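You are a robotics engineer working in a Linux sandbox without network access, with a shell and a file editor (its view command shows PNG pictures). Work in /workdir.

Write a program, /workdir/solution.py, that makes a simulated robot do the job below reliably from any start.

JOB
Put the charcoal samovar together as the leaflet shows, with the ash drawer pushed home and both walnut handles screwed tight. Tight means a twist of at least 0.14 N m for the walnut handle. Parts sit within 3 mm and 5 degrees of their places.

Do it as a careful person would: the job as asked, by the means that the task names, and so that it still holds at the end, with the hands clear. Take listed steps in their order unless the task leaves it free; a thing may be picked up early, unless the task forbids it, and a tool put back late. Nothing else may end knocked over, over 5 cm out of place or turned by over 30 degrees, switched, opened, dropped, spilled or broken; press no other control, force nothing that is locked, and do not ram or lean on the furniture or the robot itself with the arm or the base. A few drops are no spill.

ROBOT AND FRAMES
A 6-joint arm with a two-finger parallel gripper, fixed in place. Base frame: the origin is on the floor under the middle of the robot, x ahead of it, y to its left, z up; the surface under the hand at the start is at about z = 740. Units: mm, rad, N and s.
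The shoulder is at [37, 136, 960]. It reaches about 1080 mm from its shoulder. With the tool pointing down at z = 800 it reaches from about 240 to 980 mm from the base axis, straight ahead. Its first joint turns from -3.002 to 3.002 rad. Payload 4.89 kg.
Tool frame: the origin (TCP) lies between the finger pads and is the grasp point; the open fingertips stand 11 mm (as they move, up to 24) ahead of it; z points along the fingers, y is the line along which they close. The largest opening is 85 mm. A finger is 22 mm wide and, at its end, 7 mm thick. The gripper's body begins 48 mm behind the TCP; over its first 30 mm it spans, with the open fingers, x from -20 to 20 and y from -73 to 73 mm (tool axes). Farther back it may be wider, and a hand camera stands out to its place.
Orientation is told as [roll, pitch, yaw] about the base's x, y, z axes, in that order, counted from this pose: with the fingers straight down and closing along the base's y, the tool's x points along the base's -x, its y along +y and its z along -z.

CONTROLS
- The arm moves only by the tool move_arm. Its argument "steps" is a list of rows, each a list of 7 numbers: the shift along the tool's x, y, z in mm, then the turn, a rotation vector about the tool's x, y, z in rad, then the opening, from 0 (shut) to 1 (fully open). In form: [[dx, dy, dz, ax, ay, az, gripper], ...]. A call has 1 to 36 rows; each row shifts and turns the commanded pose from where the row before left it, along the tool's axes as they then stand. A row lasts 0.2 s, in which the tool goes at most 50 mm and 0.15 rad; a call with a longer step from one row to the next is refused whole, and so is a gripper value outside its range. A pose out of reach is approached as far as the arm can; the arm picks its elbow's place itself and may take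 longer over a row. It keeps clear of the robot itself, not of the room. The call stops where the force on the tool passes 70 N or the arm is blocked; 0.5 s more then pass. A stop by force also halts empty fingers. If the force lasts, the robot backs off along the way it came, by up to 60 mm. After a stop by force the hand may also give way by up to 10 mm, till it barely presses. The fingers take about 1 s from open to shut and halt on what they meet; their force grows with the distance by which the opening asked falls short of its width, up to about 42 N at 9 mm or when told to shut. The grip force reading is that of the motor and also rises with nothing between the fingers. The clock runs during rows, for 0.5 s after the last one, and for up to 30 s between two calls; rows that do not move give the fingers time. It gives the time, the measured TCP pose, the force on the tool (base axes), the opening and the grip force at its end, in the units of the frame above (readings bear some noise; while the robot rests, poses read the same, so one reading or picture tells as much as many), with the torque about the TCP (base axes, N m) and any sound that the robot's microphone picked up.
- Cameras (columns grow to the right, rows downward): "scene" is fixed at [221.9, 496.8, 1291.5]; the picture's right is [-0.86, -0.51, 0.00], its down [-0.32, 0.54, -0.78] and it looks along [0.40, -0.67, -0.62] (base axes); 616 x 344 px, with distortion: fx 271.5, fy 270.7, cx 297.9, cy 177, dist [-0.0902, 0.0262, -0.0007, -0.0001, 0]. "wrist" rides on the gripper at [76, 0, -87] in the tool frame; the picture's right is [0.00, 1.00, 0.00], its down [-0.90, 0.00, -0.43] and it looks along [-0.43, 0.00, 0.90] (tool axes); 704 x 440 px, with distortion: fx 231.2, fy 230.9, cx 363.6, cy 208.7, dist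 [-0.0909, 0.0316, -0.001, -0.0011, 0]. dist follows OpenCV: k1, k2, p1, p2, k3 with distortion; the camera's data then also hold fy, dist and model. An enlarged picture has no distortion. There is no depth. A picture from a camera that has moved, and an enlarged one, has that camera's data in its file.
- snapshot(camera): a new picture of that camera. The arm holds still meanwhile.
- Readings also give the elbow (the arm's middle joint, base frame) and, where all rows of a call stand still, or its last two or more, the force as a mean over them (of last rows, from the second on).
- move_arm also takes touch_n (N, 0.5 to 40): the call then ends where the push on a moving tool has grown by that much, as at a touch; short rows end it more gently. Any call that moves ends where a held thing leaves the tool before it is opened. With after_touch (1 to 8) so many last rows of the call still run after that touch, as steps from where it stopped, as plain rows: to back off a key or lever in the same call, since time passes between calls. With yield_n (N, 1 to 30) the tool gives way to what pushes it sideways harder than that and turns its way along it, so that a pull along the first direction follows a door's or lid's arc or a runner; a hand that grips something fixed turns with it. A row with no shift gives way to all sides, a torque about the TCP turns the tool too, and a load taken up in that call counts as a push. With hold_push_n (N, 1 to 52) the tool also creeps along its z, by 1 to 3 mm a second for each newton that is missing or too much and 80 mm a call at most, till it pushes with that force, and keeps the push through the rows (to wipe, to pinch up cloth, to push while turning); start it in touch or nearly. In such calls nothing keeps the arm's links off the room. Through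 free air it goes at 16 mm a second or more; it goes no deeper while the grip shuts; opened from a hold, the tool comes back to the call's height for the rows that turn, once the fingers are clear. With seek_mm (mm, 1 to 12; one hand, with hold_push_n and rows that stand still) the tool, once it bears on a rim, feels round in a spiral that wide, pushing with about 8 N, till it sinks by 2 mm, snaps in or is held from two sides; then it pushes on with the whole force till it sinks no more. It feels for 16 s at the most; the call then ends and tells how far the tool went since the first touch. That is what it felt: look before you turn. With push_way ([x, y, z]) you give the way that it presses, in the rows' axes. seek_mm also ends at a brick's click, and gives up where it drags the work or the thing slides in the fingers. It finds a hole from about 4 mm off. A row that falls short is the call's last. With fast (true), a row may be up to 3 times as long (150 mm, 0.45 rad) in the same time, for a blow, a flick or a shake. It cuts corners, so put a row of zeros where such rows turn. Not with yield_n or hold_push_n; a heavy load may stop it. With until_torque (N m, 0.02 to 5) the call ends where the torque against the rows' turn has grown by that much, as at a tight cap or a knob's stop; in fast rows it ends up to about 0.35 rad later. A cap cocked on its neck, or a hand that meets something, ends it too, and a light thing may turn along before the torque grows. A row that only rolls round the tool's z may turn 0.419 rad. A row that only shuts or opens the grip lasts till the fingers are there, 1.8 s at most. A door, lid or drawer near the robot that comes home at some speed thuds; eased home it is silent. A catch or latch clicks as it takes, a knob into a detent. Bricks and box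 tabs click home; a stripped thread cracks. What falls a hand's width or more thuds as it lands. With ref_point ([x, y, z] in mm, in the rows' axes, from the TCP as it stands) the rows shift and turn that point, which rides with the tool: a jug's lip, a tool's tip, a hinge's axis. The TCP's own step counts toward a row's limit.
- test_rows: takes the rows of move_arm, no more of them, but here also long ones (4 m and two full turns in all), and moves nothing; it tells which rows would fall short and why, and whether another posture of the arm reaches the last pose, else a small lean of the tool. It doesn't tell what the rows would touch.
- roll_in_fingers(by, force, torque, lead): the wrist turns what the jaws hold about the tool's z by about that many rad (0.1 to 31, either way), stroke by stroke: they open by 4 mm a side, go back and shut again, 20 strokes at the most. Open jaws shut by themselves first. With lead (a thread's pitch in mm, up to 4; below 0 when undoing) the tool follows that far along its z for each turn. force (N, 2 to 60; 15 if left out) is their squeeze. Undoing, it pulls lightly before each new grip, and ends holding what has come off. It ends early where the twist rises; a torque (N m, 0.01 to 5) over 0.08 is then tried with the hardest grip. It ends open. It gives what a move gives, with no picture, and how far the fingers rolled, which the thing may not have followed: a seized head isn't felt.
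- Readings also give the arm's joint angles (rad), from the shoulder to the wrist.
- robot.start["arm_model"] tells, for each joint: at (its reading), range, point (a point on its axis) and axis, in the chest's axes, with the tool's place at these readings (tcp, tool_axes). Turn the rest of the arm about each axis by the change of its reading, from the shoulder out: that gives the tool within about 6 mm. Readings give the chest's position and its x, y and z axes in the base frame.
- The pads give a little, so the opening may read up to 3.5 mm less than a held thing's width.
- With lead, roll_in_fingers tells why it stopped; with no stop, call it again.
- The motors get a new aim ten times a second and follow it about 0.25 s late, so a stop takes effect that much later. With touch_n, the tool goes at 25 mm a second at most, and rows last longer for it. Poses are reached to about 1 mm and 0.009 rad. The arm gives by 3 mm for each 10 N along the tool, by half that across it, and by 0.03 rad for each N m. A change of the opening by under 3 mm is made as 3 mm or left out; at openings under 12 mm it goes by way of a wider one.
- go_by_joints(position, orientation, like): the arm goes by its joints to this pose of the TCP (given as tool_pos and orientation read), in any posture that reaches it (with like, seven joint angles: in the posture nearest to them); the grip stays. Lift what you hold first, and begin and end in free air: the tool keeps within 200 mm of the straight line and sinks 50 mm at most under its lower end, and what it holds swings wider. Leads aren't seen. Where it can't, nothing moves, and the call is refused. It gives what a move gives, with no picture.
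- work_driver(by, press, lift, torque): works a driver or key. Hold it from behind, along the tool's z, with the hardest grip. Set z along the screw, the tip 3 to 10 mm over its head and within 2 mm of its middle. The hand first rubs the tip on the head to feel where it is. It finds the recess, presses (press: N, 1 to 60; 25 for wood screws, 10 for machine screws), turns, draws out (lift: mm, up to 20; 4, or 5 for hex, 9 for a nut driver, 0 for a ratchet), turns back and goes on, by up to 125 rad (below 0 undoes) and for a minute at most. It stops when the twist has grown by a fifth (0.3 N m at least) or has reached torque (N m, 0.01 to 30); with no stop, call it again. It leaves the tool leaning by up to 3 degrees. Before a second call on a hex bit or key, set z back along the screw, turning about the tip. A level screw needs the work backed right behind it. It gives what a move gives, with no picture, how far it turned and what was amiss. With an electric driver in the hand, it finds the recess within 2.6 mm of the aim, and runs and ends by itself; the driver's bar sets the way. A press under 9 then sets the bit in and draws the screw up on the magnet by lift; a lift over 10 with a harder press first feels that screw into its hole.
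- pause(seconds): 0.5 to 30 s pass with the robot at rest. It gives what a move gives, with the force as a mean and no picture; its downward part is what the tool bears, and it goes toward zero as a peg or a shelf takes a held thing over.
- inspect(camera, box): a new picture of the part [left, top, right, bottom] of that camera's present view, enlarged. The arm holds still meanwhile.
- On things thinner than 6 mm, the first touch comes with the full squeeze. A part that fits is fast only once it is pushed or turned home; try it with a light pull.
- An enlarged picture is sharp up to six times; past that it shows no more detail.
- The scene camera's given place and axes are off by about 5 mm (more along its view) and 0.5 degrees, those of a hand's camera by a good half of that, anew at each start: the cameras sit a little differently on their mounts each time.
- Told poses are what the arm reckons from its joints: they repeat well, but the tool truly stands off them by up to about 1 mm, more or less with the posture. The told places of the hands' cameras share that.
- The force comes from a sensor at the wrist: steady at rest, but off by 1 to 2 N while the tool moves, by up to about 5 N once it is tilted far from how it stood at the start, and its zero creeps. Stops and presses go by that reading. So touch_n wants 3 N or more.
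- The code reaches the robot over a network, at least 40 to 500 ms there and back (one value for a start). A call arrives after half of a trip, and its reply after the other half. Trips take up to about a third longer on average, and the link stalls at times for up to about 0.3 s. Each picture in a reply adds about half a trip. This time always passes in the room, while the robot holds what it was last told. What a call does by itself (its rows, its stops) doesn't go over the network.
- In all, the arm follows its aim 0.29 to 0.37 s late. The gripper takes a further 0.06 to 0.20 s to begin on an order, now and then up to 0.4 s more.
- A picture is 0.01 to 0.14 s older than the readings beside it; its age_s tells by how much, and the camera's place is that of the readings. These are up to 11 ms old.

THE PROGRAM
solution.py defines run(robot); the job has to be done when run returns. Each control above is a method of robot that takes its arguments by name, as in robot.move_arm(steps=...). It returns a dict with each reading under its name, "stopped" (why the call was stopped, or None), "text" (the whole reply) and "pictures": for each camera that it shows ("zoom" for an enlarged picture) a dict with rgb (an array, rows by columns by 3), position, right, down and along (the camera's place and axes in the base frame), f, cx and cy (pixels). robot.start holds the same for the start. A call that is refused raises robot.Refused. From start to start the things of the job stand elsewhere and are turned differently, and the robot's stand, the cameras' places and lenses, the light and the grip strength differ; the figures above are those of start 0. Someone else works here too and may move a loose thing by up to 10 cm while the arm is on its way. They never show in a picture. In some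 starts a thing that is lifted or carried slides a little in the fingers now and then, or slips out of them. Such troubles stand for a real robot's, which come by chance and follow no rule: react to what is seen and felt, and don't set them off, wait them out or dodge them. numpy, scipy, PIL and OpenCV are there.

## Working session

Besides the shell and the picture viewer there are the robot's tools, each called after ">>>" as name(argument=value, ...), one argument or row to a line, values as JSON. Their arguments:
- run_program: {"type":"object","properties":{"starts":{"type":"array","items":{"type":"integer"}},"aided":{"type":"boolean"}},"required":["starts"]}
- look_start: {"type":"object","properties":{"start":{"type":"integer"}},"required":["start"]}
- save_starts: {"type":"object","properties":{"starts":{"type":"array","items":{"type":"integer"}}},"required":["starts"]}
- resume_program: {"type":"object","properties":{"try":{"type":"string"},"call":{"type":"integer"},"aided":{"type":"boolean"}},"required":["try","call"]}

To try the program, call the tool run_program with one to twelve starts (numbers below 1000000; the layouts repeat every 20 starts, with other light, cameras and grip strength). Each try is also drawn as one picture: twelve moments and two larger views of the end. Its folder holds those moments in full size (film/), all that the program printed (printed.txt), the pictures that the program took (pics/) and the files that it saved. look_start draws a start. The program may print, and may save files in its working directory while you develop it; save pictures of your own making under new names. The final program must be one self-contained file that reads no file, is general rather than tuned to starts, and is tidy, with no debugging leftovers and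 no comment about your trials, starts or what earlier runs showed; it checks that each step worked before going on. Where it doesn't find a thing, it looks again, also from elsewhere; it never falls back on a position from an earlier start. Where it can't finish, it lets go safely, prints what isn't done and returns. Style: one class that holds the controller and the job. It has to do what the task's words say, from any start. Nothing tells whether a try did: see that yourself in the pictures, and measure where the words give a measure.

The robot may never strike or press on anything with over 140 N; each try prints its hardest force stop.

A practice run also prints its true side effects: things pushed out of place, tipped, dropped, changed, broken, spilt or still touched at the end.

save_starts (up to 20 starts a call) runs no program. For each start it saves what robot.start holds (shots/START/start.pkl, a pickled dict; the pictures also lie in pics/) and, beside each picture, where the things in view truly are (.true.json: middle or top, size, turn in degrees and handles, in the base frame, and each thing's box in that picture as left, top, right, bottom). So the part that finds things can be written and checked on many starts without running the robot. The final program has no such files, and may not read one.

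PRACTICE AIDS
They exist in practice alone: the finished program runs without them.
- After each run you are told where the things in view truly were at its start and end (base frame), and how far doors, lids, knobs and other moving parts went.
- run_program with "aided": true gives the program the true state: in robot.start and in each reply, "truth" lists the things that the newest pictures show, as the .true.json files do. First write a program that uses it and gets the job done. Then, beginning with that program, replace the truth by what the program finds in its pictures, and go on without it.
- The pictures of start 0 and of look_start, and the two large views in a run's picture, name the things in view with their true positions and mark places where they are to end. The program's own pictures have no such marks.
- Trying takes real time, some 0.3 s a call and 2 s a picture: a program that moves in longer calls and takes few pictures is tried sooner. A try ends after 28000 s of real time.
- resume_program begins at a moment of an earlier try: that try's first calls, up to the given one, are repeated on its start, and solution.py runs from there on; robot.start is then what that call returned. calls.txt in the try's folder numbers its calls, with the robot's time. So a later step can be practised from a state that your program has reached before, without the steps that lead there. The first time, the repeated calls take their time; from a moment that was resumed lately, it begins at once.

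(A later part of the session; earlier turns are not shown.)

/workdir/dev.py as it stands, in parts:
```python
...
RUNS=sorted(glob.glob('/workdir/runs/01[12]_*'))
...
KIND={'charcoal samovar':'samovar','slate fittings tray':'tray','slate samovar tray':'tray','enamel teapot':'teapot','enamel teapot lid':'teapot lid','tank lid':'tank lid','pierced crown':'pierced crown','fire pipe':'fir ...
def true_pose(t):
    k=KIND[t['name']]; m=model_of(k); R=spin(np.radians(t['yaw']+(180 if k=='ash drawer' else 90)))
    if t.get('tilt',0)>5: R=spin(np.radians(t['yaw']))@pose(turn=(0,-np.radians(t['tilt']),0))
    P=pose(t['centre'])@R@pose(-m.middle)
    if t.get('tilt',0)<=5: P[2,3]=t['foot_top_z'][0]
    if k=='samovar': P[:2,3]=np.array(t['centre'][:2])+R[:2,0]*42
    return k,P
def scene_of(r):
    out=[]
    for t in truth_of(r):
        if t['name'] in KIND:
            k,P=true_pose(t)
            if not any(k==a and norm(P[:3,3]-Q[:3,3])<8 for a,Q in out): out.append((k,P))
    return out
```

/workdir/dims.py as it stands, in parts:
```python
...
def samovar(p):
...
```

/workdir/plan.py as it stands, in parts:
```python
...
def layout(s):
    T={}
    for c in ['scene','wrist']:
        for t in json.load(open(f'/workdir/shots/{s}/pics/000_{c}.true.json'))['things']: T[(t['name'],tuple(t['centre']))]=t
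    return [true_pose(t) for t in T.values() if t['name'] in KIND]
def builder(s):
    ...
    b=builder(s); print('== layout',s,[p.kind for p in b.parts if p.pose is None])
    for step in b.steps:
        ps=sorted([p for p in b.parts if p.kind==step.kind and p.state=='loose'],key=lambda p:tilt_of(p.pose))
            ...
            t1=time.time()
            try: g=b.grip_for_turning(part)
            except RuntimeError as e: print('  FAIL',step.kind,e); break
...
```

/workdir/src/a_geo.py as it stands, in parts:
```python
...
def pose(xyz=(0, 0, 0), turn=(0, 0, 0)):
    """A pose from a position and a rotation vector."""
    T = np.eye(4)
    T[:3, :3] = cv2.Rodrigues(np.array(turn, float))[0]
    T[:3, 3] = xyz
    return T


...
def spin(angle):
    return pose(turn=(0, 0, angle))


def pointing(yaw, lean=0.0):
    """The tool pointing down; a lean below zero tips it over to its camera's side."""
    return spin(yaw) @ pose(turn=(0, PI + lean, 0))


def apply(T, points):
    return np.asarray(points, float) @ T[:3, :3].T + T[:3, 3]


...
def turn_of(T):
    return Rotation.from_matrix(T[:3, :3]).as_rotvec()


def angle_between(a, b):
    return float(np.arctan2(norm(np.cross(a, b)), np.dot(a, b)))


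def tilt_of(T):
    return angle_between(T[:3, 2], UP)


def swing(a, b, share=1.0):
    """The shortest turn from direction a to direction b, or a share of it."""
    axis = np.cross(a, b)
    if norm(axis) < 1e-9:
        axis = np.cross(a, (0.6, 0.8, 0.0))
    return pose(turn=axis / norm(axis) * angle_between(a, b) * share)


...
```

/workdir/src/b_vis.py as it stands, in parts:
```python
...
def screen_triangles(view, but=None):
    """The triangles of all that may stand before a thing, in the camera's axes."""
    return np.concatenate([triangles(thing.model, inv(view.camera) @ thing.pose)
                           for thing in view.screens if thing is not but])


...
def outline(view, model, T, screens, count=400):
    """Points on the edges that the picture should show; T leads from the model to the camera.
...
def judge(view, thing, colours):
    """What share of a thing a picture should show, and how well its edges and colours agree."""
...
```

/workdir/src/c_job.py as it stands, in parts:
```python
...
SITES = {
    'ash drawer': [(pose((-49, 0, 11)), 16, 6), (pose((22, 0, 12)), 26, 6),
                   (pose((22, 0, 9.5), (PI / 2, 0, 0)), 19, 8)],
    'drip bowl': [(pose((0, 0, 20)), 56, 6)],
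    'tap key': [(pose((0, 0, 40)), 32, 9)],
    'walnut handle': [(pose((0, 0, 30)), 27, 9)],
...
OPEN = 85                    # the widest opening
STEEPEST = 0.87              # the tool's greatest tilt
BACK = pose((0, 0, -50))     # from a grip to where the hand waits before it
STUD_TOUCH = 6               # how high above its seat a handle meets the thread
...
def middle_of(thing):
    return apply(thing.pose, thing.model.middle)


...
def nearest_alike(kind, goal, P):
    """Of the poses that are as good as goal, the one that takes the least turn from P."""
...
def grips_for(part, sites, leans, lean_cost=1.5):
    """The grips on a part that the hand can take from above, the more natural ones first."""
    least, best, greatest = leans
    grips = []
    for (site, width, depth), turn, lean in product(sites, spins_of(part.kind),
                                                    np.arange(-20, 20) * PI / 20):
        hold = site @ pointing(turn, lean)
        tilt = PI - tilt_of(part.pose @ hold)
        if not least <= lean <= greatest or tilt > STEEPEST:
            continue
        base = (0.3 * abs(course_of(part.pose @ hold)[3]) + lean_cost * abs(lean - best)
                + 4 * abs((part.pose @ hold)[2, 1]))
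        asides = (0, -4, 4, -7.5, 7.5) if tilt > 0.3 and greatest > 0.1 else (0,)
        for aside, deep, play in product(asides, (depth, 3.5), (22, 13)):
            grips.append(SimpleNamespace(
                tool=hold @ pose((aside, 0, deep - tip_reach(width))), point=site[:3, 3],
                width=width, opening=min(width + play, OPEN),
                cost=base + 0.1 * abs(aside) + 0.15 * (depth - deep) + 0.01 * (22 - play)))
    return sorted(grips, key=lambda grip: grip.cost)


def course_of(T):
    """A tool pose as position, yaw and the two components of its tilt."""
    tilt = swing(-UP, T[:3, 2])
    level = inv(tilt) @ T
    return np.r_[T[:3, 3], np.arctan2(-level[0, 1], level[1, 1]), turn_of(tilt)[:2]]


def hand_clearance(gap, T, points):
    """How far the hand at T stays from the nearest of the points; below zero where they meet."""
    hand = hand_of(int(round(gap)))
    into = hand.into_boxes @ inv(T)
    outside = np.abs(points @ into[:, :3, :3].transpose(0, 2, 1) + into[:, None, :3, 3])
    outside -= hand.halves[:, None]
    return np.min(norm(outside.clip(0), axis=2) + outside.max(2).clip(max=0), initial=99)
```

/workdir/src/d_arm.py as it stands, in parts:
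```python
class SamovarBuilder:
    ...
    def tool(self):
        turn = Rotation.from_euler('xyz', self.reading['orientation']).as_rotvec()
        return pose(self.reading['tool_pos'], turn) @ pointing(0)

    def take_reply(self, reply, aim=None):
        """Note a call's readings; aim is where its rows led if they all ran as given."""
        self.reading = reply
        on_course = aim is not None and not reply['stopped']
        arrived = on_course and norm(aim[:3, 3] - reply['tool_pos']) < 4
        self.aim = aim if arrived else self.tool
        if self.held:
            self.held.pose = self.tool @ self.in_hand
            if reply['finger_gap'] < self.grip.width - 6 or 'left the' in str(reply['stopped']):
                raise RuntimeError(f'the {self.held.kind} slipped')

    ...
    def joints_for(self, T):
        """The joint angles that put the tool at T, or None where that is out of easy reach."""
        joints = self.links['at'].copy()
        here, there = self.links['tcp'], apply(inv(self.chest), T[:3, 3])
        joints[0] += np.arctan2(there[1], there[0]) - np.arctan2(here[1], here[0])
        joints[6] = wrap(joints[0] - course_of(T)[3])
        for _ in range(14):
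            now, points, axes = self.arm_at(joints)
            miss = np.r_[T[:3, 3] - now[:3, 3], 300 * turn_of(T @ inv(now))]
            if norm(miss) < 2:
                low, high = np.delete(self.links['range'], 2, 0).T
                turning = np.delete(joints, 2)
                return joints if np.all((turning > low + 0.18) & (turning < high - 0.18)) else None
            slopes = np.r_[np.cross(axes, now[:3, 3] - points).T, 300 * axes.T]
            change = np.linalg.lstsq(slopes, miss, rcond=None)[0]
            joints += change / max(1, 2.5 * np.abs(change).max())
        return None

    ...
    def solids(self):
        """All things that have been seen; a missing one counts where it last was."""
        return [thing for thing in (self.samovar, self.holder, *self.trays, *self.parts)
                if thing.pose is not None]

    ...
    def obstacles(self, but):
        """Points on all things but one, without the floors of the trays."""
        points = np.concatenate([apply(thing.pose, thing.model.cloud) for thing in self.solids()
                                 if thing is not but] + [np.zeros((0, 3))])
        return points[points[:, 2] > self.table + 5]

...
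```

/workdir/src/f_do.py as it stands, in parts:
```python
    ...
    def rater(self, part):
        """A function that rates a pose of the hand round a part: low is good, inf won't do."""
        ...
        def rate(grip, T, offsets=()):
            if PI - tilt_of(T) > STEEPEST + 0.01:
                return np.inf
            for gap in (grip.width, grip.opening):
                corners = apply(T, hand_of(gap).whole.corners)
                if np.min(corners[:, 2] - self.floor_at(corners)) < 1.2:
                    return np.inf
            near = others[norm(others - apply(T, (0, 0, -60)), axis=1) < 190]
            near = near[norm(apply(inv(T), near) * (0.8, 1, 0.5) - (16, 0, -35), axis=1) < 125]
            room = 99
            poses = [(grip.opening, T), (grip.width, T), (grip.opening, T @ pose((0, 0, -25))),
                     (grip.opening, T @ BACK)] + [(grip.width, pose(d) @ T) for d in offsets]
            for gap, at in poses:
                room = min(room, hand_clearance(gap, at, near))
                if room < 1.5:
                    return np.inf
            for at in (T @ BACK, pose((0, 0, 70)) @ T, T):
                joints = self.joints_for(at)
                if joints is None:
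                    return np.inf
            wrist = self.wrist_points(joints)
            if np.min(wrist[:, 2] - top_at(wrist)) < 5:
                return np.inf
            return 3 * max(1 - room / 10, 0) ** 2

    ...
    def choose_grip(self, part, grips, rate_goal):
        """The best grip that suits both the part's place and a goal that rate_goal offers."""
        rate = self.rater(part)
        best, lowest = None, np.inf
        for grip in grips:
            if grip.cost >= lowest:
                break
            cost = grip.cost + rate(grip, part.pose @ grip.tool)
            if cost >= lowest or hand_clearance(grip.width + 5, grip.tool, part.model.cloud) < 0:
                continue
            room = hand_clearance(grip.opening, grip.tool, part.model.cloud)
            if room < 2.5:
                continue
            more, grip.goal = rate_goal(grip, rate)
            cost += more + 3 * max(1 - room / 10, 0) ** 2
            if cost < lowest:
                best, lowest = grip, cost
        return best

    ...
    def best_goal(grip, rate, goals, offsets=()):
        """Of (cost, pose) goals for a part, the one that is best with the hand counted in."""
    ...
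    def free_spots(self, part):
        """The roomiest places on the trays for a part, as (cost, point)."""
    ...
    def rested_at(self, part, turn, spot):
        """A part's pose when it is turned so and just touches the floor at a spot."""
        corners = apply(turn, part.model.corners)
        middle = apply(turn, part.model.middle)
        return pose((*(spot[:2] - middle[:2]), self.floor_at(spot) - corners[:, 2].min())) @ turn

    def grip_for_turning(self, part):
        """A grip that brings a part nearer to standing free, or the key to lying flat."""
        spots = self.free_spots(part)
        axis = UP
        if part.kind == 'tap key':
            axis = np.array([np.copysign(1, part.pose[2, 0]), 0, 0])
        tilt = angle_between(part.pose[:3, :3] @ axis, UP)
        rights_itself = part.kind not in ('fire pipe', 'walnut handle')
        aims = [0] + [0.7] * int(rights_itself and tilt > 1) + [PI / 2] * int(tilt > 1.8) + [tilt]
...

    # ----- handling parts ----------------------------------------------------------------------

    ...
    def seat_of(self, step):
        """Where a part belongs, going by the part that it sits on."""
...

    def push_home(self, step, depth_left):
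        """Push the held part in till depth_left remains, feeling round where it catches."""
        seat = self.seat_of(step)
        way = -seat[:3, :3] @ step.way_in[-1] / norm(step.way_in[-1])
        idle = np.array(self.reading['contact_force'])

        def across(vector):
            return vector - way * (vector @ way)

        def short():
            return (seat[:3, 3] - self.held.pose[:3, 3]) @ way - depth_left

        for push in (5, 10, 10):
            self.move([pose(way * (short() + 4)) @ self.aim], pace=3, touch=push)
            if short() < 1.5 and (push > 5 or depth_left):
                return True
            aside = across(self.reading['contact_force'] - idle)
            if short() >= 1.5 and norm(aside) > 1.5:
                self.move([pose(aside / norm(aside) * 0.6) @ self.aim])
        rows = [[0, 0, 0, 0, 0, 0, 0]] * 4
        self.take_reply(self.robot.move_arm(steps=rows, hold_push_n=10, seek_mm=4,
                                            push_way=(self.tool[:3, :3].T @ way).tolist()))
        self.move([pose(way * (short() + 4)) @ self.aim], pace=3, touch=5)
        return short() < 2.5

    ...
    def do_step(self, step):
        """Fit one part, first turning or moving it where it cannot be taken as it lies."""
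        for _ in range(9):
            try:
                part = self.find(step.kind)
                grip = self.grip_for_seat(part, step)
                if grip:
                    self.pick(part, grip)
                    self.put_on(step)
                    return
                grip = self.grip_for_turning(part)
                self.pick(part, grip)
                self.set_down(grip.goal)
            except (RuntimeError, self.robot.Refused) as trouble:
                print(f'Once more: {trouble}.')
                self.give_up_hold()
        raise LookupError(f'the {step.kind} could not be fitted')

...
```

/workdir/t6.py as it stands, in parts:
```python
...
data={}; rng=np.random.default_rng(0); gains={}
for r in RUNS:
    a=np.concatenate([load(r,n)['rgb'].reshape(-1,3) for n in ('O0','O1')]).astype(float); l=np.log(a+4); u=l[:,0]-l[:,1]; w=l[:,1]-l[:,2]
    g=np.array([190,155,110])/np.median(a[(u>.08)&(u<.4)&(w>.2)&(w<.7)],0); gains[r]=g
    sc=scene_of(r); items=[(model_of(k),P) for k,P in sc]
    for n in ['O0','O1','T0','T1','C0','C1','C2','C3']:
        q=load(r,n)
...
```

```bash
cd /workdir; python - <<'E'
s=open('plan.py').read()
s=s.replace("""    return [true_pose(t) for t in T.values() if t['name'] in KIND]""","""    for r in RUNS:
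        if int(r.split('start')[1])%20==s: return scene_of(r)
    out=[true_pose(t) for t in T.values() if t['name'] in KIND]
    if s==3 and not any(k=='samovar' for k,_ in out): out.append(('samovar',pose((793,-120,740))))
    return out""")
s=s.replace("    for step in b.steps:","    if b.samovar.pose is None: continue\n    for step in b.steps:")
open('plan.py','w').write(s)
E
(python plan.py 2 3 4 5 6 7 8 9 10 > p1.txt 2>&1 &  python plan.py 11 12 13 14 15 16 17 18 19 > p2.txt 2>&1; wait); cat p1.txt p2.txt | grep -E "==|TURN|FAIL|no |Error|bowl|drawer" | cut -c1-170
```

```text
== layout 2 []
  ash drawer     1.9s cost 0.85 open 38 pick yaw 1.57 tilt [ 0.47 -0.  ] -> yaw 0.79 tilt [ 0.33 -0.33]
  drip bowl      7.6s cost 0.69 open 78 pick yaw 0.26 tilt [ 0.12 -0.46] -> yaw -0.00 tilt [-0.   -0.47]
  walnut handle  TURN 0.0s 1.7s cost 0.85 open 49 pick yaw -1.50 tilt [0.78 0.05] -> yaw -0.00 tilt [ 0.   -0.79] tilt after 0.00 moved [  4. -12. -13.]
== layout 3 []
  ash drawer     1.7s cost 0.85 open 38 pick yaw 1.57 tilt [ 0.47 -0.  ] -> yaw 0.79 tilt [ 0.33 -0.33]
  drip bowl      5.2s cost 0.46 open 78 pick yaw 0.26 tilt [ 0.16 -0.61] -> yaw -0.00 tilt [-0.   -0.63]
  walnut handle  TURN 0.1s 1.2s cost 0.80 open 49 pick yaw -1.34 tilt [-0.77 -0.18] -> yaw 0.00 tilt [0.   0.79] tilt after 0.00 moved [ -5.  21. -13.]
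== layout 4 []
  ash drawer     1.8s cost 0.85 open 38 pick yaw 1.57 tilt [ 0.47 -0.  ] -> yaw 0.79 tilt [ 0.33 -0.33]
  drip bowl      8.5s cost 0.69 open 78 pick yaw 0.26 tilt [ 0.12 -0.46] -> yaw -0.00 tilt [-0.   -0.47]
  walnut handle  TURN 0.1s 2.1s cost 1.04 open 40 pick yaw 0.42 tilt [ 0.32 -0.72] -> yaw 0.00 tilt [0.   0.79] tilt after 0.00 moved [-90.  60. -13.]
== layout 5 []
  ash drawer     1.9s cost 0.85 open 38 pick yaw 1.57 tilt [ 0.47 -0.  ] -> yaw 0.79 tilt [ 0.33 -0.33]
  drip bowl      8.9s cost 0.69 open 78 pick yaw 0.26 tilt [ 0.12 -0.46] -> yaw -0.00 tilt [-0.   -0.47]
  walnut handle  TURN 0.1s 2.1s cost 0.98 open 49 pick yaw 1.94 tilt [-0.73 -0.28] -> yaw -0.00 tilt [ 0.   -0.79] tilt after 0.00 moved [-14.  27. -13.]
== layout 6 []
  ash drawer     1.8s cost 0.84 open 38 pick yaw 1.54 tilt [ 0.47 -0.02] -> yaw 0.79 tilt [ 0.33 -0.33]
  drip bowl      7.5s cost 0.69 open 78 pick yaw 0.26 tilt [ 0.12 -0.46] -> yaw -0.00 tilt [-0.   -0.47]
  walnut handle  TURN 0.1s 0.6s cost 3.10 open 40 pick yaw -1.32 tilt [ 0.81 -0.09] -> yaw 0.00 tilt [-0.   -0.79] tilt after 0.00 moved [  0.   2. -13.]
== layout 7 []
  ash drawer     1.8s cost 0.85 open 38 pick yaw 1.57 tilt [ 0.47 -0.  ] -> yaw 0.79 tilt [ 0.33 -0.33]
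  drip bowl      4.7s cost 0.46 open 78 pick yaw 0.26 tilt [ 0.16 -0.61] -> yaw -0.00 tilt [-0.   -0.63]
  walnut handle  TURN 0.1s 1.9s cost 0.88 open 49 pick yaw 1.59 tilt [-0.79 -0.01] -> yaw -0.00 tilt [ 0.   -0.79] tilt after 0.00 moved [-16.  36. -13.]
== layout 8 []
  ash drawer     1.8s cost 0.84 open 38 pick yaw 1.54 tilt [ 0.47 -0.02] -> yaw 0.79 tilt [ 0.33 -0.33]
  drip bowl      8.1s cost 0.61 open 78 pick yaw -0.00 tilt [ 0.   -0.47] -> yaw -0.00 tilt [ 0.   -0.47]
  walnut handle  TURN 0.1s 1.2s cost 0.38 open 49 pick yaw -1.26 tilt [-0.15 -0.05] -> yaw -0.00 tilt [ 0.   -0.16] tilt after 1.57 moved [-59. -23.   0.]
  walnut handle  TURN 0.1s 1.0s cost 0.00 open 49 pick yaw -0.00 tilt [0. 0.] -> yaw -0.00 tilt [0. 0.] tilt after 1.57 moved [0. 0. 0.]
  walnut handle  TURN 0.0s 1.0s cost 0.00 open 49 pick yaw -0.00 tilt [0. 0.] -> yaw -0.00 tilt [0. 0.] tilt after 1.57 moved [0. 0. 0.]
  walnut handle  TURN 0.1s 1.2s cost 0.00 open 49 pick yaw -0.00 tilt [0. 0.] -> yaw -0.00 tilt [0. 0.] tilt after 1.57 moved [0. 0. 0.]
== layout 9 []
  ash drawer     1.8s cost 0.84 open 38 pick yaw 1.55 tilt [ 0.47 -0.01] -> yaw 0.79 tilt [ 0.33 -0.33]
  drip bowl      10.0s cost 0.77 open 78 pick yaw -0.52 tilt [-0.24 -0.41] -> yaw 0.00 tilt [ 0.   -0.47]
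  walnut handle  TURN 0.0s 1.2s cost 0.41 open 49 pick yaw -0.02 tilt [-0.01 -0.79] -> yaw 0.00 tilt [0.   0.79] tilt after 0.00 moved [  2.  45. -13.]
== layout 10 []
  ash drawer     1.9s cost 0.85 open 38 pick yaw 1.57 tilt [ 0.47 -0.  ] -> yaw 0.79 tilt [ 0.33 -0.33]
  drip bowl      6.3s cost 0.69 open 78 pick yaw 0.26 tilt [ 0.12 -0.46] -> yaw -0.00 tilt [-0.   -0.47]
  walnut handle  TURN 0.0s 6.6s cost 0.77 open 49 pick yaw -1.22 tilt [-0.44 -0.16] -> yaw -0.00 tilt [ 0.   -0.47] tilt after 1.57 moved [-26. -15.   0.]
  walnut handle  TURN 0.1s 1.2s cost 0.00 open 49 pick yaw -0.00 tilt [0. 0.] -> yaw -0.00 tilt [0. 0.] tilt after 1.57 moved [0. 0. 0.]
  walnut handle  TURN 0.1s 1.1s cost 0.00 open 49 pick yaw -0.00 tilt [0. 0.] -> yaw -0.00 tilt [0. 0.] tilt after 1.57 moved [0. 0. 0.]
  walnut handle  TURN 0.1s 1.0s cost 0.00 open 49 pick yaw -0.00 tilt [0. 0.] -> yaw -0.00 tilt [0. 0.] tilt after 1.57 moved [0. 0. 0.]
== layout 11 []
  ash drawer     1.9s cost 0.84 open 38 pick yaw 1.55 tilt [ 0.47 -0.01] -> yaw 0.79 tilt [ 0.33 -0.33]
  drip bowl      7.8s cost 0.69 open 78 pick yaw 0.26 tilt [ 0.12 -0.46] -> yaw -0.00 tilt [-0.   -0.47]
  walnut handle  TURN 0.1s 0.9s cost 2.79 open 40 pick yaw 0.28 tilt [0.06 0.82] -> yaw 0.00 tilt [-0.   -0.79] tilt after 0.00 moved [ -9.  -3. -13.]
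== layout 12 []
  ash drawer     1.7s cost 0.84 open 38 pick yaw 1.55 tilt [ 0.47 -0.01] -> yaw 0.79 tilt [ 0.33 -0.33]
  drip bowl      10.0s cost 0.53 open 78 pick yaw -0.52 tilt [-0.31 -0.54] -> yaw 0.00 tilt [ 0.   -0.63]
== layout 13 []
  ash drawer     1.8s cost 0.83 open 38 pick yaw 1.50 tilt [ 0.47 -0.03] -> yaw 0.79 tilt [ 0.33 -0.33]
  drip bowl      6.9s cost 0.53 open 78 pick yaw 0.52 tilt [ 0.31 -0.54] -> yaw 0.00 tilt [ 0.   -0.63]
  walnut handle  TURN 0.1s 1.1s cost 2.78 open 49 pick yaw -0.55 tilt [-0.65 -0.5 ] -> yaw 0.00 tilt [0.   0.79] tilt after 0.00 moved [-29.  14. -13.]
== layout 14 []
  ash drawer     1.9s cost 0.85 open 38 pick yaw 1.59 tilt [0.47 0.01] -> yaw 0.79 tilt [ 0.33 -0.33]
  drip bowl      10.2s cost 0.69 open 78 pick yaw 0.26 tilt [ 0.12 -0.46] -> yaw -0.00 tilt [-0.   -0.47]
  walnut handle  TURN 0.1s 1.5s cost 1.05 open 49 pick yaw 0.99 tilt [-0.66  0.43] -> yaw -0.00 tilt [ 0.   -0.79] tilt after 0.00 moved [ -9.  19. -13.]
== layout 15 []
  ash drawer     TURN 0.8s 34.7s cost 0.56 open 39 pick yaw -1.57 tilt [0. 0.] -> yaw -0.00 tilt [0. 0.] tilt after 0.00 moved [ 20. -46.   0.]
  ash drawer     TURN 0.9s 11.1s cost 0.00 open 48 pick yaw -0.00 tilt [0. 0.] -> yaw -0.00 tilt [0. 0.] tilt after 0.00 moved [0. 0. 0.]
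  ash drawer     TURN 0.9s 10.9s cost 0.00 open 48 pick yaw -0.00 tilt [0. 0.] -> yaw -0.00 tilt [0. 0.] tilt after 0.00 moved [0. 0. 0.]
  ash drawer     TURN 0.9s 11.2s cost 0.00 open 48 pick yaw -0.00 tilt [0. 0.] -> yaw -0.00 tilt [0. 0.] tilt after 0.00 moved [0. 0. 0.]
  drip bowl      6.6s cost 0.53 open 78 pick yaw -0.52 tilt [-0.31 -0.54] -> yaw 0.00 tilt [ 0.   -0.63]
  walnut handle  TURN 0.0s 1.1s cost 0.60 open 49 pick yaw 0.66 tilt [-0.48  0.62] -> yaw -0.00 tilt [ 0.   -0.79] tilt after 0.00 moved [ 17.  14. -13.]
== layout 16 []
  ash drawer     1.8s cost 0.85 open 38 pick yaw 1.57 tilt [ 0.47 -0.  ] -> yaw 0.79 tilt [ 0.33 -0.33]
  drip bowl      6.0s cost 0.46 open 78 pick yaw 0.26 tilt [ 0.16 -0.61] -> yaw -0.00 tilt [-0.   -0.63]
  walnut handle  TURN 0.0s 1.4s cost 0.77 open 49 pick yaw -1.22 tilt [-0.74 -0.27] -> yaw 0.00 tilt [0.   0.79] tilt after 0.00 moved [ -8.  21. -13.]
== layout 17 []
  ash drawer     1.8s cost 0.85 open 38 pick yaw 1.57 tilt [ 0.47 -0.  ] -> yaw 0.79 tilt [ 0.33 -0.33]
  drip bowl      5.0s cost 0.69 open 78 pick yaw 0.26 tilt [ 0.12 -0.46] -> yaw -0.00 tilt [-0.   -0.47]
== layout 18 []
== layout 19 []
  ash drawer     1.6s cost 0.82 open 38 pick yaw 1.47 tilt [ 0.47 -0.05] -> yaw 0.79 tilt [ 0.33 -0.33]
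  drip bowl      10.9s cost 0.69 open 78 pick yaw 0.26 tilt [ 0.12 -0.46] -> yaw -0.00 tilt [-0.   -0.47]
  walnut handle  TURN 0.1s 0.8s cost 2.64 open 49 pick yaw -0.09 tilt [-0.22  0.79] -> yaw 0.00 tilt [ 0.   -0.79] tilt after 0.00 moved [ 23.   9. -13.]
```

```bash
cd /workdir; cat > q.py <<'E'
exec(open('/workdir/plan.py').read().split("if __name__")[0])
for s in (8,10,15):
    b=builder(s); print('==',s)
    for t in b.solids(): print(t.kind,t.pose[:3,3].round(1),round(tilt_of(t.pose),2), t.pose[:3,0].round(2))
E
python q.py; grep -A14 -E "^-- (15|18)" tab.txt
```

```text
== 8
samovar [ 693. -120.  740.] 0.0 [1. 0. 0.]
key holder [ 491. -493.  744.] 0.0 [ 1.   -0.03  0.  ]
tray [498. 162. 740.] 0.0 [1. 0. 0.]
tray [ 494. -408.  740.] 0.0 [ 1.   -0.03  0.  ]
ash drawer [ 414.  -404.5  744. ] 0.0 [0.03 1.   0.  ]
drip bowl [413. 246. 744.] 0.0 [1. 0. 0.]
tap key [ 491. -493.  744.] 0.0 [ 1.   -0.03  0.  ]
walnut handle [ 497. -329.  744.] 0.0 [1. 0. 0.]
walnut handle [ 546.2 -385.1  757. ] 1.57 [ 0. -0. -1.]
fire pipe [ 571. -486.  744.] 0.0 [1. 0. 0.]
tank lid [542. 210. 744.] 0.0 [1. 0. 0.]
pierced crown [ 574. -336.  744.] 0.0 [1. 0. 0.]
teapot [427.  109.7 744. ] 0.0 [1. 0. 0.]
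teapot lid [559.  77. 744.] 0.0 [1. 0. 0.]
== 10
samovar [843. -70. 740.] 0.0 [1. 0. 0.]
key holder [ 650. -445.  744.] 0.0 [1. 0. 0.]
tray [628. 232. 740.] 0.0 [ 1.   -0.02  0.  ]
tray [ 650. -360.  740.] 0.0 [1. 0. 0.]
ash drawer [ 570.  -358.5  744. ] 0.0 [0. 1. 0.]
drip bowl [545. 319. 744.] 0.0 [1. 0. 0.]
tap key [ 650. -445.  744.] 0.0 [1. 0. 0.]
walnut handle [ 650. -280.  744.] 0.0 [1. 0. 0.]
walnut handle [ 684.5 -360.3  757. ] 1.57 [ 0. -0. -1.]
fire pipe [ 730. -435.  744.] 0.0 [1. 0. 0.]
tank lid [673. 279. 744.] 0.0 [1. 0. 0.]
pierced crown [ 728. -285.  744.] 0.0 [1. 0. 0.]
teapot [555.  182.7 744. ] 0.0 [ 1.   -0.02  0.  ]
teapot lid [686. 146. 744.] 0.0 [1. 0. 0.]
== 15
samovar [ 643. -170.  740.] 0.0 [1. 0. 0.]
key holder [ 450. -545.  744.] 0.0 [1. 0. 0.]
tray [468. 117. 740.] 0.0 [0.98 0.17 0.  ]
tray [ 450. -460.  740.] 0.0 [1. 0. 0.]
ash drawer [ 370.  -458.5  744. ] 0.0 [0. 1. 0.]
drip bowl [369. 185. 744.] 0.0 [1. 0. 0.]
tap key [ 450. -545.  744.] 0.0 [1. 0. 0.]
walnut handle [ 450. -380.  744.] 0.0 [1. 0. 0.]
walnut handle [ 412.7 -442.5  757. ] 1.57 [ 0.  0. -1.]
fire pipe [ 530. -535.  744.] 0.0 [1. 0. 0.]
tank lid [503. 172. 744.] 0.0 [1. 0. 0.]
pierced crown [ 529. -403.  744.] 0.0 [1. 0. 0.]
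teapot [406.9  53.7 744. ] 0.0 [0.98 0.17 0.  ]
teapot lid [542.  44. 744.] 0.0 [1. 0. 0.]
-- 15 [445.9, -153.1, 1054.3] [-0.002, 0.0, 0.002] [  51.9  647.5 1453.3] [0.0, -0.0, 960.0] [60.0, 0.0, 0.0]
    ash drawer [370.0, -459.0, 756.0] [124.0, 33.0, 24.0] -90.0 0 [744.0, 768.0]
    drip bowl [369.0, 185.0, 758.0] [56.0, 53.0, 28.0] -80.0 0 [744.0, 772.0]
    fire pipe [530.0, -535.0, 811.0] [36.0, 36.0, 135.0] -90.0 0 [744.0, 879.0]
    tank lid [503.0, 172.0, 765.0] [138.0, 135.0, 42.0] -80.0 0 [744.0, 786.0]
    pierced crown [529.0, -403.0, 761.0] [61.0, 61.0, 34.0] 165.0 0 [744.0, 778.0]
    enamel teapot [407.0, 53.0, 778.0] [131.0, 82.0, 68.0] -80.0 0 [744.0, 812.0]
    enamel teapot lid [542.0, 44.0, 759.0] [52.0, 52.0, 30.0] -80.0 0 [744.0, 774.0]
    tap key [450.0, -545.0, 772.0] [32.0, 18.0, 55.0] -90.0 0 [744.0, 799.0]
    walnut handle [450.0, -380.0, 766.0] [27.0, 27.0, 44.0] 90.0 0 [744.0, 788.0]
    walnut handle [430.0, -429.0, 757.0] [27.0, 27.0, 44.0] -142.0 90 [744.0, 771.0]
    charcoal samovar [601.0, -170.0, 815.0] [240.0, 225.0, 150.0] -90.0 0 [740.0, 890.0]
    slate samovar tray [468.0, 117.0, 747.0] [260.0, 250.0, 14.0] -80.0 0 [740.0, 754.0]
    slate fittings tray [450.0, -460.0, 752.0] [260.0, 250.0, 24.0] -90.0 0 [740.0, 764.0]
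-- 16 [556.7, -82.0, 1110.1] [0.0, 0.0, 0.0] [ 222.1  498.6 1451.9] [-0.2, -0.1, 960.0] [60.0, 0.0, 0.0]
--
-- 18 [261.8, -472.3, 1026.8] [0.002, 0.0, -0.002] [ 401.1  497.8 1451.9] [0.2, 0.0, 959.9] [60.0, 0.0, 0.0]
    ash drawer [470.0, -359.0, 756.0] [124.0, 33.0, 24.0] -90.0 0 [744.0, 768.0]
    drip bowl [446.0, 301.0, 758.0] [56.0, 53.0, 28.0] -90.0 0 [744.0, 772.0]
    fire pipe [630.0, -435.0, 811.0] [36.0, 36.0, 135.0] -90.0 0 [744.0, 879.0]
    tank lid [575.0, 265.0, 765.0] [138.0, 135.0, 42.0] -90.0 0 [744.0, 786.0]
    pierced crown [628.0, -285.0, 761.0] [61.0, 61.0, 34.0] -90.0 0 [744.0, 778.0]
    enamel teapot [460.0, 164.0, 778.0] [131.0, 82.0, 68.0] -90.0 0 [744.0, 812.0]
    enamel teapot lid [592.0, 132.0, 759.0] [52.0, 52.0, 30.0] -90.0 0 [744.0, 774.0]
    tap key [550.0, -445.0, 772.0] [32.0, 18.0, 55.0] -90.0 0 [744.0, 799.0]
    walnut handle [550.0, -280.0, 766.0] [27.0, 27.0, 44.0] 90.0 0 [744.0, 788.0]
    walnut handle [575.0, -365.0, 757.0] [27.0, 27.0, 44.0] 126.0 90 [744.0, 771.0]
    slate fittings tray [550.0, -360.0, 752.0] [260.0, 250.0, 24.0] -90.0 0 [740.0, 764.0]
-- 19 [551.5, 98.2, 1082.0] [0.0, 0.0, 0.0] [ 220.7 -497.6 1452.4] [0.1, -0.1, 960.0] [60.0, 0.0, 0.0]
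    ash drawer [526.0, -300.0, 756.0] [124.0, 33.0, 24.0] -96.0 0 [744.0, 768.0]
    drip bowl [519.0, 344.0, 758.0] [56.0, 53.0, 28.0] -87.0 0 [744.0, 772.0]
```

```bash
cd /workdir; cat > q.py <<'E'
exec(open('/workdir/plan.py').read().split("if __name__")[0])
b=builder(15); step=b.steps[0]; part=b.parts[0]
gs=grips_for(part,SITES[part.kind][:1],step.leans); print(len(gs))
rate=b.rater(part); seat=b.samovar.pose@step.seat; offs=step.way_in@seat[:3,:3].T
others=b.obstacles(part)
for g in gs[:6]:
    T=seat@g.tool
    print(g.cost,rate(g,part.pose@g.tool),rate(g,T),rate(g,T,offs),[None if b.joints_for(a) is None else b.joints_for(a).round(2) for a in (T@BACK,pose((0,0,70))@T,T)], hand_clearance(g.opening,T,others))
E
python q.py
```

```text
24
0.47309724509617246 inf 1.921737071104343 1.921737071104343 [array([-0.92,  0.41, -0.  ,  2.04,  2.38,  1.1 , -1.73]), array([-0.88,  0.37,  0.  ,  2.02,  2.34,  1.1 , -1.68]), array([-0.88,  0.52,  0.  ,  2.05,  2.52,  1.1 , -1.68])] 3.208834243769132
0.47309724509617246 inf inf inf [array([-0.43,  0.56,  0.  ,  1.74,  2.12,  2.01,  1.97]), array([-0.46,  0.5 ,  0.  ,  1.76,  2.1 ,  2.02,  1.93]), array([-0.46,  0.62,  0.  ,  1.79,  2.26,  2.02,  1.93])] -13.297467274745827
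0.5630972450961724 inf 1.921737071104343 1.921737071104343 [array([-0.92,  0.41, -0.  ,  2.04,  2.38,  1.1 , -1.73]), array([-0.88,  0.37,  0.  ,  2.02,  2.34,  1.1 , -1.68]), array([-0.88,  0.52,  0.  ,  2.05,  2.52,  1.1 , -1.68])] 2.558643174905399
0.5630972450961724 inf inf inf [array([-0.43,  0.56,  0.  ,  1.74,  2.12,  2.01,  1.97]), array([-0.46,  0.5 ,  0.  ,  1.76,  2.1 ,  2.02,  1.93]), array([-0.46,  0.62,  0.  ,  1.79,  2.26,  2.02,  1.93])] -13.297467274745827
0.705 inf inf inf [array([-0.84,  0.39,  0.  ,  2.01,  2.39,  1.26, -1.63]), array([-0.81,  0.36, -0.  ,  1.99,  2.34,  1.26, -1.6 ]), array([-0.81,  0.5 , -0.  ,  2.03,  2.53,  1.26, -1.6 ])] -4.865388217350983
0.705 0 inf inf [array([-0.5 ,  0.5 , -0.  ,  1.81,  2.22,  1.87,  1.87]), array([-0.52,  0.46,  0.  ,  1.81,  2.18,  1.87,  1.85]), array([-0.52,  0.58, -0.  ,  1.86,  2.35,  1.87,  1.85])] -16.95417131502404
```

```bash
cd /workdir; python - <<'E'
import re
def sub(f,a,b):
    s=open(f).read(); assert s.count(a)==1,(f,a,s.count(a)); open(f,'w').write(s.replace(a,b))
sub('src/c_job.py',"STEEPEST = 0.87              # the tool's greatest tilt\n","STEEPEST = 0.87              # the tool's greatest tilt when it takes a part\nFLATTEST = 1.27              # and when it puts one down\n")
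sub('src/d_arm.py',"low + 0.18) & (turning < high - 0.18))","low + 0.08) & (turning < high - 0.08))")
sub('src/f_do.py',"""            if PI - tilt_of(T) > STEEPEST + 0.01:
                return np.inf
""","")
s=open('src/f_do.py').read()
a=s.index("    def grip_for_turning"); b=s.index("    # ----- handling parts")
s=s[:a]+'''    def grip_for_turning(self, part, step):
        """A grip that brings a part nearer to standing free, or the key to lying flat."""
        spots = self.free_spots(part)
        axis = UP
        if part.kind == 'tap key':
            axis = np.array([np.copysign(1, part.pose[2, 0]), 0, 0])
        tilt = angle_between(part.pose[:3, :3] @ axis, UP)
        rights_itself = part.kind not in ('fire pipe', 'walnut handle')
        aims = [0] + [0.7] * int(rights_itself and tilt > 1) + [PI / 2] * int(tilt > 1.8) + [tilt]

        def unhandy(P):
            """How far a part is turned from the way in which it is best taken up again."""
            if part.kind in ROUND or tilt_of(P) > 1:
                return angle_between(P[:3, 2], (-1, 0, 0))
            return angle_between(P[:3, 0], (self.samovar.pose @ step.seat)[:3, 0])

        def rate_goal(grip, rate):
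            level = pointing(0) @ inv(grip.tool)
            level[:3, 3] = 0
            now = angle_between(level[:3, :3] @ axis, UP)
            turn = swing(level[:3, :3] @ axis, UP, 1 - aim / max(now, 1e-6)) @ level
            tilts = (now - aim) ** 2 + (PI - tilt_of(part.pose @ grip.tool)) ** 2
            goals = [(cost + tilts + drop / 8 + unhandy(spin(yaw) @ turn),
                      pose((0, 0, drop)) @ self.rested_at(part, spin(yaw) @ turn, spot))
                     for (cost, spot), yaw, drop in
                     product(spots, np.arange(8) * PI / 4, (0, 8, 16) if aim else (0,))]
            return self.best_goal(grip, rate, goals)

        grips = grips_for(part, SITES[part.kind][::-1], (-PI, 0, PI), lean_cost=0)
        for aim in aims:
            grip = self.choose_grip(part, [grip for grip in grips if abs(
                angle_between(-grip.tool[:3, 2], axis) - aim) <= FLATTEST], rate_goal)
            if grip:
                return grip
        raise RuntimeError(f'there is no room to grip the {part.kind}')

'''+s[b:]
s=s.replace("self.grip_for_turning(part)","self.grip_for_turning(part, step)")
open('src/f_do.py','w').write(s)
sub('plan.py',"b.grip_for_turning(part)","b.grip_for_turning(part,step)")
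E
cat > tail.py <<'E'


# ===== development only =====
import pickle, time, traceback
_KIND={'charcoal samovar':'samovar','slate fittings tray':'tray','slate samovar tray':'tray','enamel teapot':'teapot','enamel teapot lid':'teapot lid'}
def _f(v): return np.round(np.asarray(v,float),1).tolist()
class Spy:
    def __init__(s,robot): s.r=robot; s.start=robot.start; s.Refused=robot.Refused; s.n=0; s.truth=robot.start.get('truth'); s.before=None; s.clock=0
    def __getattr__(s,name):
        def call(**k):
            if s.before and name!='inspect': s.before()
            r=getattr(s.r,name)(**k); s.n+=1
            s.clock=r.get('clock',s.clock)
            if r.get('truth'): s.truth=r['truth']
            if name!='inspect':
                print(f"   #{s.n} t{s.clock:.0f} {name} n{len(k.get('steps',[]))} { {a:b for a,b in k.items() if a!='steps'} or ''} {r['tool_pos']} {r['orientation']} F{r['contact_force']} gap {r['finger_gap']} {r.get('fingers rolled','')} {str(r['stopped'] or '')[:70]} {[l for l in r['text'].splitlines() if 'sound' in l or 'heard' in l] or ''}")
            return r
        return call
_judge=judge
class Dev(SamovarBuilder):
    def __init__(s,robot):
        super().__init__(Spy(robot)); s.last=None; s.np=0; s.robot.before=s.dump
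    def picture(s,points):
        s.dump(); v=super().picture(points); s.last=v; s.np+=1; s.t0=time.process_time()
        print(f'   #{s.robot.n} picture {s.np} f={v.focal:.0f}')
        pickle.dump(dict(image=v.image.astype(np.float16),camera=v.camera,focal=v.focal,centre=v.centre,tool=s.tool,gap=s.reading['finger_gap'],table=s.table,truth=s.robot.truth,
            things=[(t.kind,t.state,t.pose) for t in s.solids()],grip=s.grip and vars(s.grip)),open(f'v{s.np:03d}.pkl','wb'))
        return v
    def dump(s):
        v,s.last=s.last,None
        if v is None: return
        im=np.ascontiguousarray(v.image.clip(0,255).astype(np.uint8)); txt=[]
        for t in s.solids():
            if t.state=='missing': continue
            _,uv,_,_=outline(v,t.model,inv(v.camera)@t.pose,screen_triangles(v,t),500)
            for u in uv: cv2.circle(im,(int(u[0]*16),int(u[1]*16)),10,{'loose':(0,255,0),'held':(255,0,255),'seated':(0,255,255)}[t.state],-1,cv2.LINE_AA,4)
            j=judge(v,t,v.colours)
            if j.shown>0.08: txt.append(f'{t.kind[-6:]}:{t.state[0]} s{j.shown:.2f} e{j.edges:.2f} c{j.colours:.2f} {s.err(t)}')
        print(f'      cpu {time.process_time()-s.t0:.1f} | '+' | '.join(txt))
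        im=np.ascontiguousarray(im[::-1,::-1,::-1]); cv2.putText(im,str(s.np),(8,24),0,0.8,(255,255,255),2); cv2.imwrite(f'o{s.np:03d}.jpg',im)
    def err(s,t):
        c=[x for x in s.robot.truth or [] if _KIND.get(x['name'],x['name'])==t.kind]
        if not c: return ''
        m=middle_of(t)
        x=min(c,key=lambda x:norm(m-x['centre']))
        return f"d{_f(m-x['centre'])} t{np.degrees(tilt_of(t.pose)):.0f}/{x['tilt']}"
    def pick(s,part,grip):
        print(f'PICK {part.kind} {_f(part.pose[:3,3])} tilt {tilt_of(part.pose):.2f} cost {grip.cost:.2f} open {grip.opening} {course_of(part.pose@grip.tool)[3:].round(2)} -> {course_of(grip.goal@grip.tool)[3:].round(2)}')
        super().pick(part,grip)
    def measure_in_hand(s,view):
        a=s.in_hand; super().measure_in_hand(view); p=apply(a,s.held.model.middle)
        print('      in hand shift',_f(apply(s.in_hand,s.held.model.middle)-p),'turn',turn_of(s.in_hand@inv(a)).round(3))
    def check_samovar(s,view,least):
        a=s.samovar.pose; r=super().check_samovar(view,least); print('      samovar',r,_f(s.samovar.pose[:3,3]-a[:3,3]),turn_of(s.samovar.pose@inv(a))[2].round(4)); return r
    def push_home(s,step,left):
        r=super().push_home(step,left); print('      push_home',r,'off seat',_f(s.held.pose[:3,3]-s.seat_of(step)[:3,3])); return r
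    def is_seated(s,view,part,step):
        r=super().is_seated(view,part,step); seat=s.samovar.pose@step.seat
        print('SEATED',r,part.kind,'off',_f(part.pose[:3,3]-seat[:3,3]),turn_of(inv(nearest_alike(part.kind,seat,part.pose))@part.pose).round(3)); return r
    def calibrate(s):
        r=super().calibrate(); print('CALIB',r,_f(s.samovar.pose[:3,3]),_f(s.mount_error[:3,3]),turn_of(s.mount_error).round(4)); return r
def run(robot):
    d=Dev(robot)
    try: d.run()
    except Exception: traceback.print_exc(); print(traceback.format_exc())
    d.dump(); print('END clock',d.robot.clock,'cpu',time.process_time())
E
cat > mk.sh <<'E'
#!/bin/sh
cd /workdir; if [ "$1" = final ]; then cat src/*.py > solution.py; else cat src/*.py tail.py > solution.py; fi; python -c "import ast;ast.parse(open('solution.py').read())"
E
chmod +x mk.sh; ./mk.sh; (python plan.py 8 10 15 > p1.txt 2>&1 &  python plan.py 6 11 13 19 > p2.txt 2>&1; wait); cat p1.txt p2.txt | grep -E "==|TURN|FAIL|no |Error|drawer" | cut -c1-170; grep -n "Refused" lib.py mech.py survey.py | head
```

```text
== layout 8 []
  ash drawer     2.0s cost 0.84 open 38 pick yaw 1.54 tilt [ 0.47 -0.02] -> yaw 0.79 tilt [ 0.33 -0.33]
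  walnut handle  TURN 0.1s 7.1s cost 0.97 open 49 pick yaw 1.88 tilt [-0.45 -0.15] -> yaw 0.00 tilt [-0.    0.47] tilt after 1.57 moved [-44.  23.   0.]
  walnut handle  TURN 0.1s 15.5s cost 0.40 open 49 pick yaw 0.00 tilt [ 0.   -0.79] -> yaw 0.00 tilt [0.   0.79] tilt after 0.00 moved [-22.   0. -14.]
== layout 10 []
  ash drawer     1.8s cost 0.85 open 38 pick yaw 1.57 tilt [ 0.47 -0.  ] -> yaw 0.79 tilt [ 0.33 -0.33]
  walnut handle  TURN 0.0s 19.6s cost 0.98 open 49 pick yaw 1.92 tilt [-0.59 -0.21] -> yaw 0.00 tilt [0.   0.63] tilt after 1.57 moved [-27.  15.   0.]
  walnut handle  TURN 0.1s 19.5s cost 0.40 open 49 pick yaw -0.00 tilt [-0.   -0.79] -> yaw 0.00 tilt [0.   0.79] tilt after 0.00 moved [-52.  45. -14.]
== layout 15 []
  ash drawer     1.8s cost 0.85 open 38 pick yaw 1.57 tilt [ 0.47 -0.  ] -> yaw 0.79 tilt [ 0.33 -0.33]
  walnut handle  TURN 0.0s 13.7s cost 0.60 open 49 pick yaw 0.66 tilt [-0.39  0.5 ] -> yaw -0.00 tilt [ 0.   -0.94] tilt after 0.00 moved [ 17.  14. -13.]
== layout 6 []
  ash drawer     2.0s cost 0.84 open 38 pick yaw 1.54 tilt [ 0.47 -0.02] -> yaw 0.79 tilt [ 0.33 -0.33]
  walnut handle  TURN 0.1s 2.8s cost 3.01 open 49 pick yaw -1.35 tilt [ 0.66 -0.14] -> yaw 0.00 tilt [ 0.   -0.94] tilt after 0.00 moved [-46. -26. -13.]
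== layout 11 []
  ash drawer     1.7s cost 0.84 open 38 pick yaw 1.55 tilt [ 0.47 -0.01] -> yaw 0.79 tilt [ 0.33 -0.33]
  walnut handle  TURN 0.0s 6.8s cost 2.79 open 40 pick yaw 0.28 tilt [0.06 0.82] -> yaw 0.00 tilt [-0.   -0.79] tilt after 0.00 moved [ -9.  -3. -13.]
== layout 13 []
  ash drawer     1.9s cost 0.83 open 38 pick yaw 1.50 tilt [ 0.47 -0.03] -> yaw 0.79 tilt [ 0.33 -0.33]
  walnut handle  TURN 0.0s 14.4s cost 0.60 open 49 pick yaw -0.66 tilt [-0.48 -0.62] -> yaw 0.00 tilt [0.   0.79] tilt after 0.00 moved [-29.  14. -13.]
== layout 19 []
  ash drawer     1.8s cost 0.82 open 38 pick yaw 1.47 tilt [ 0.47 -0.05] -> yaw 0.79 tilt [ 0.33 -0.33]
  walnut handle  TURN 0.0s 6.7s cost 2.63 open 49 pick yaw -0.07 tilt [-0.24  0.63] -> yaw -0.00 tilt [-0.   -0.94] tilt after 0.00 moved [ 23.   9. -13.]
```

```bash
cd /workdir; python - <<'E'
s=open('src/f_do.py').read()
a=s.index("        def unhandy(P):"); b=s.index("        raise RuntimeError(f'there is no room")
s=s[:a]+'''        def unhandy(P):
            """How far a part is turned from the way in which it is best taken up again."""
            if tilt_of(P) > 0.1:
                return abs(np.arctan2(P[1, 2], -P[0, 2]))
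            seat = self.samovar.pose @ step.seat
            return 0 if part.kind in ROUND else angle_between(P[:3, 0], seat[:3, 0])

        def rate_goal(grip, rate):
            level = pointing(0) @ inv(grip.tool)
            level[:3, 3] = 0
            now = angle_between(level[:3, :3] @ axis, UP)
            turn = swing(level[:3, :3] @ axis, UP, 1 - aim / max(now, 1e-6)) @ level
            goals = [(cost + drop / 8 + unhandy(spin(yaw) @ turn),
                      pose((0, 0, drop)) @ self.rested_at(part, spin(yaw) @ turn, spot))
                     for (cost, spot), yaw, drop in
                     product(spots, np.arange(8) * PI / 4, (0, 8, 16) if aim else (0,))]
            return self.best_goal(grip, rate, goals)

        for aim in aims:
            grips = grips_for(part, SITES[part.kind][::-1], (-PI, 0, PI), lean_cost=0)
            for grip in grips:
                tilt_after = abs(angle_between(-grip.tool[:3, 2], axis) - aim)
                grip.cost += (PI - tilt_of(part.pose @ grip.tool)) ** 2
                grip.cost += tilt_after ** 2 if tilt_after < FLATTEST else np.inf
            grip = self.choose_grip(part, grips, rate_goal)
            if grip:
                return grip
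'''+s[b:]
s=s.replace("""        for grip in grips:
            if grip.cost >= lowest:""","""        for grip in sorted(grips, key=lambda grip: grip.cost):
            if grip.cost >= lowest - 0.25:""")
open('src/f_do.py','w').write(s)
s=open('src/c_job.py').read()
s=s.replace("    return sorted(grips, key=lambda grip: grip.cost)\n","    return grips\n").replace("that the hand can take from above, the more natural ones first.","that the hand can take from above; the natural ones cost least.")
open('src/c_job.py','w').write(s)
E
./mk.sh; (python plan.py 8 10 15 > p1.txt 2>&1 &  python plan.py 6 11 13 19 > p2.txt 2>&1; wait); cat p1.txt p2.txt | grep -E "==|TURN|FAIL|no |Error|bowl" | cut -c1-170
```

```text
== layout 8 []
  drip bowl      7.1s cost 0.69 open 78 pick yaw 0.26 tilt [ 0.12 -0.46] -> yaw -0.00 tilt [-0.   -0.47]
  walnut handle  TURN 0.0s 3.8s cost 1.41 open 49 pick yaw 1.88 tilt [-0.45 -0.15] -> yaw 0.00 tilt [-0.    0.47] tilt after 1.57 moved [-44.  23.   0.]
  walnut handle  TURN 0.0s 0.3s cost 1.63 open 49 pick yaw 0.00 tilt [ 0.   -0.79] -> yaw 0.00 tilt [0.   0.79] tilt after 0.00 moved [-22.   0. -14.]
== layout 10 []
  drip bowl      4.4s cost 0.46 open 78 pick yaw 0.26 tilt [ 0.16 -0.61] -> yaw -0.00 tilt [-0.   -0.63]
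  walnut handle  TURN 0.0s 6.8s cost 1.77 open 49 pick yaw 1.92 tilt [-0.59 -0.21] -> yaw 0.00 tilt [0.   0.63] tilt after 1.57 moved [-27.  15.   0.]
  walnut handle  TURN 0.0s 0.3s cost 1.63 open 49 pick yaw -0.00 tilt [-0.   -0.79] -> yaw 0.00 tilt [0.   0.79] tilt after 0.00 moved [-52.  45. -14.]
== layout 15 []
  drip bowl      4.6s cost 0.53 open 78 pick yaw -0.52 tilt [-0.31 -0.54] -> yaw 0.00 tilt [ 0.   -0.63]
  walnut handle  TURN 0.0s 0.3s cost 1.83 open 49 pick yaw 0.66 tilt [-0.48  0.62] -> yaw -0.00 tilt [ 0.   -0.79] tilt after 0.00 moved [ 17.  14. -13.]
== layout 6 []
  drip bowl      5.8s cost 0.46 open 78 pick yaw 0.26 tilt [ 0.16 -0.61] -> yaw -0.00 tilt [-0.   -0.63]
  walnut handle  TURN 0.0s 2.5s cost 4.36 open 49 pick yaw -1.35 tilt [ 0.66 -0.14] -> yaw 0.00 tilt [ 0.   -0.94] tilt after 0.00 moved [-46. -26. -13.]
== layout 11 []
  drip bowl      5.8s cost 0.69 open 78 pick yaw 0.26 tilt [ 0.12 -0.46] -> yaw -0.00 tilt [-0.   -0.47]
  walnut handle  TURN 0.0s 4.4s cost 4.07 open 40 pick yaw 0.28 tilt [0.06 0.82] -> yaw 0.00 tilt [-0.   -0.79] tilt after 0.00 moved [ -9.  -3. -13.]
== layout 13 []
  drip bowl      4.9s cost 0.53 open 78 pick yaw 0.52 tilt [ 0.31 -0.54] -> yaw 0.00 tilt [ 0.   -0.63]
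  walnut handle  TURN 0.0s 0.3s cost 1.83 open 49 pick yaw -0.66 tilt [-0.48 -0.62] -> yaw 0.00 tilt [0.   0.79] tilt after 0.00 moved [-29.  14. -13.]
== layout 19 []
  drip bowl      7.8s cost 0.69 open 78 pick yaw 0.26 tilt [ 0.12 -0.46] -> yaw -0.00 tilt [-0.   -0.47]
  walnut handle  TURN 0.0s 3.5s cost 3.97 open 49 pick yaw -0.07 tilt [-0.24  0.63] -> yaw -0.00 tilt [-0.   -0.94] tilt after 0.00 moved [ 23.   9. -13.]
```

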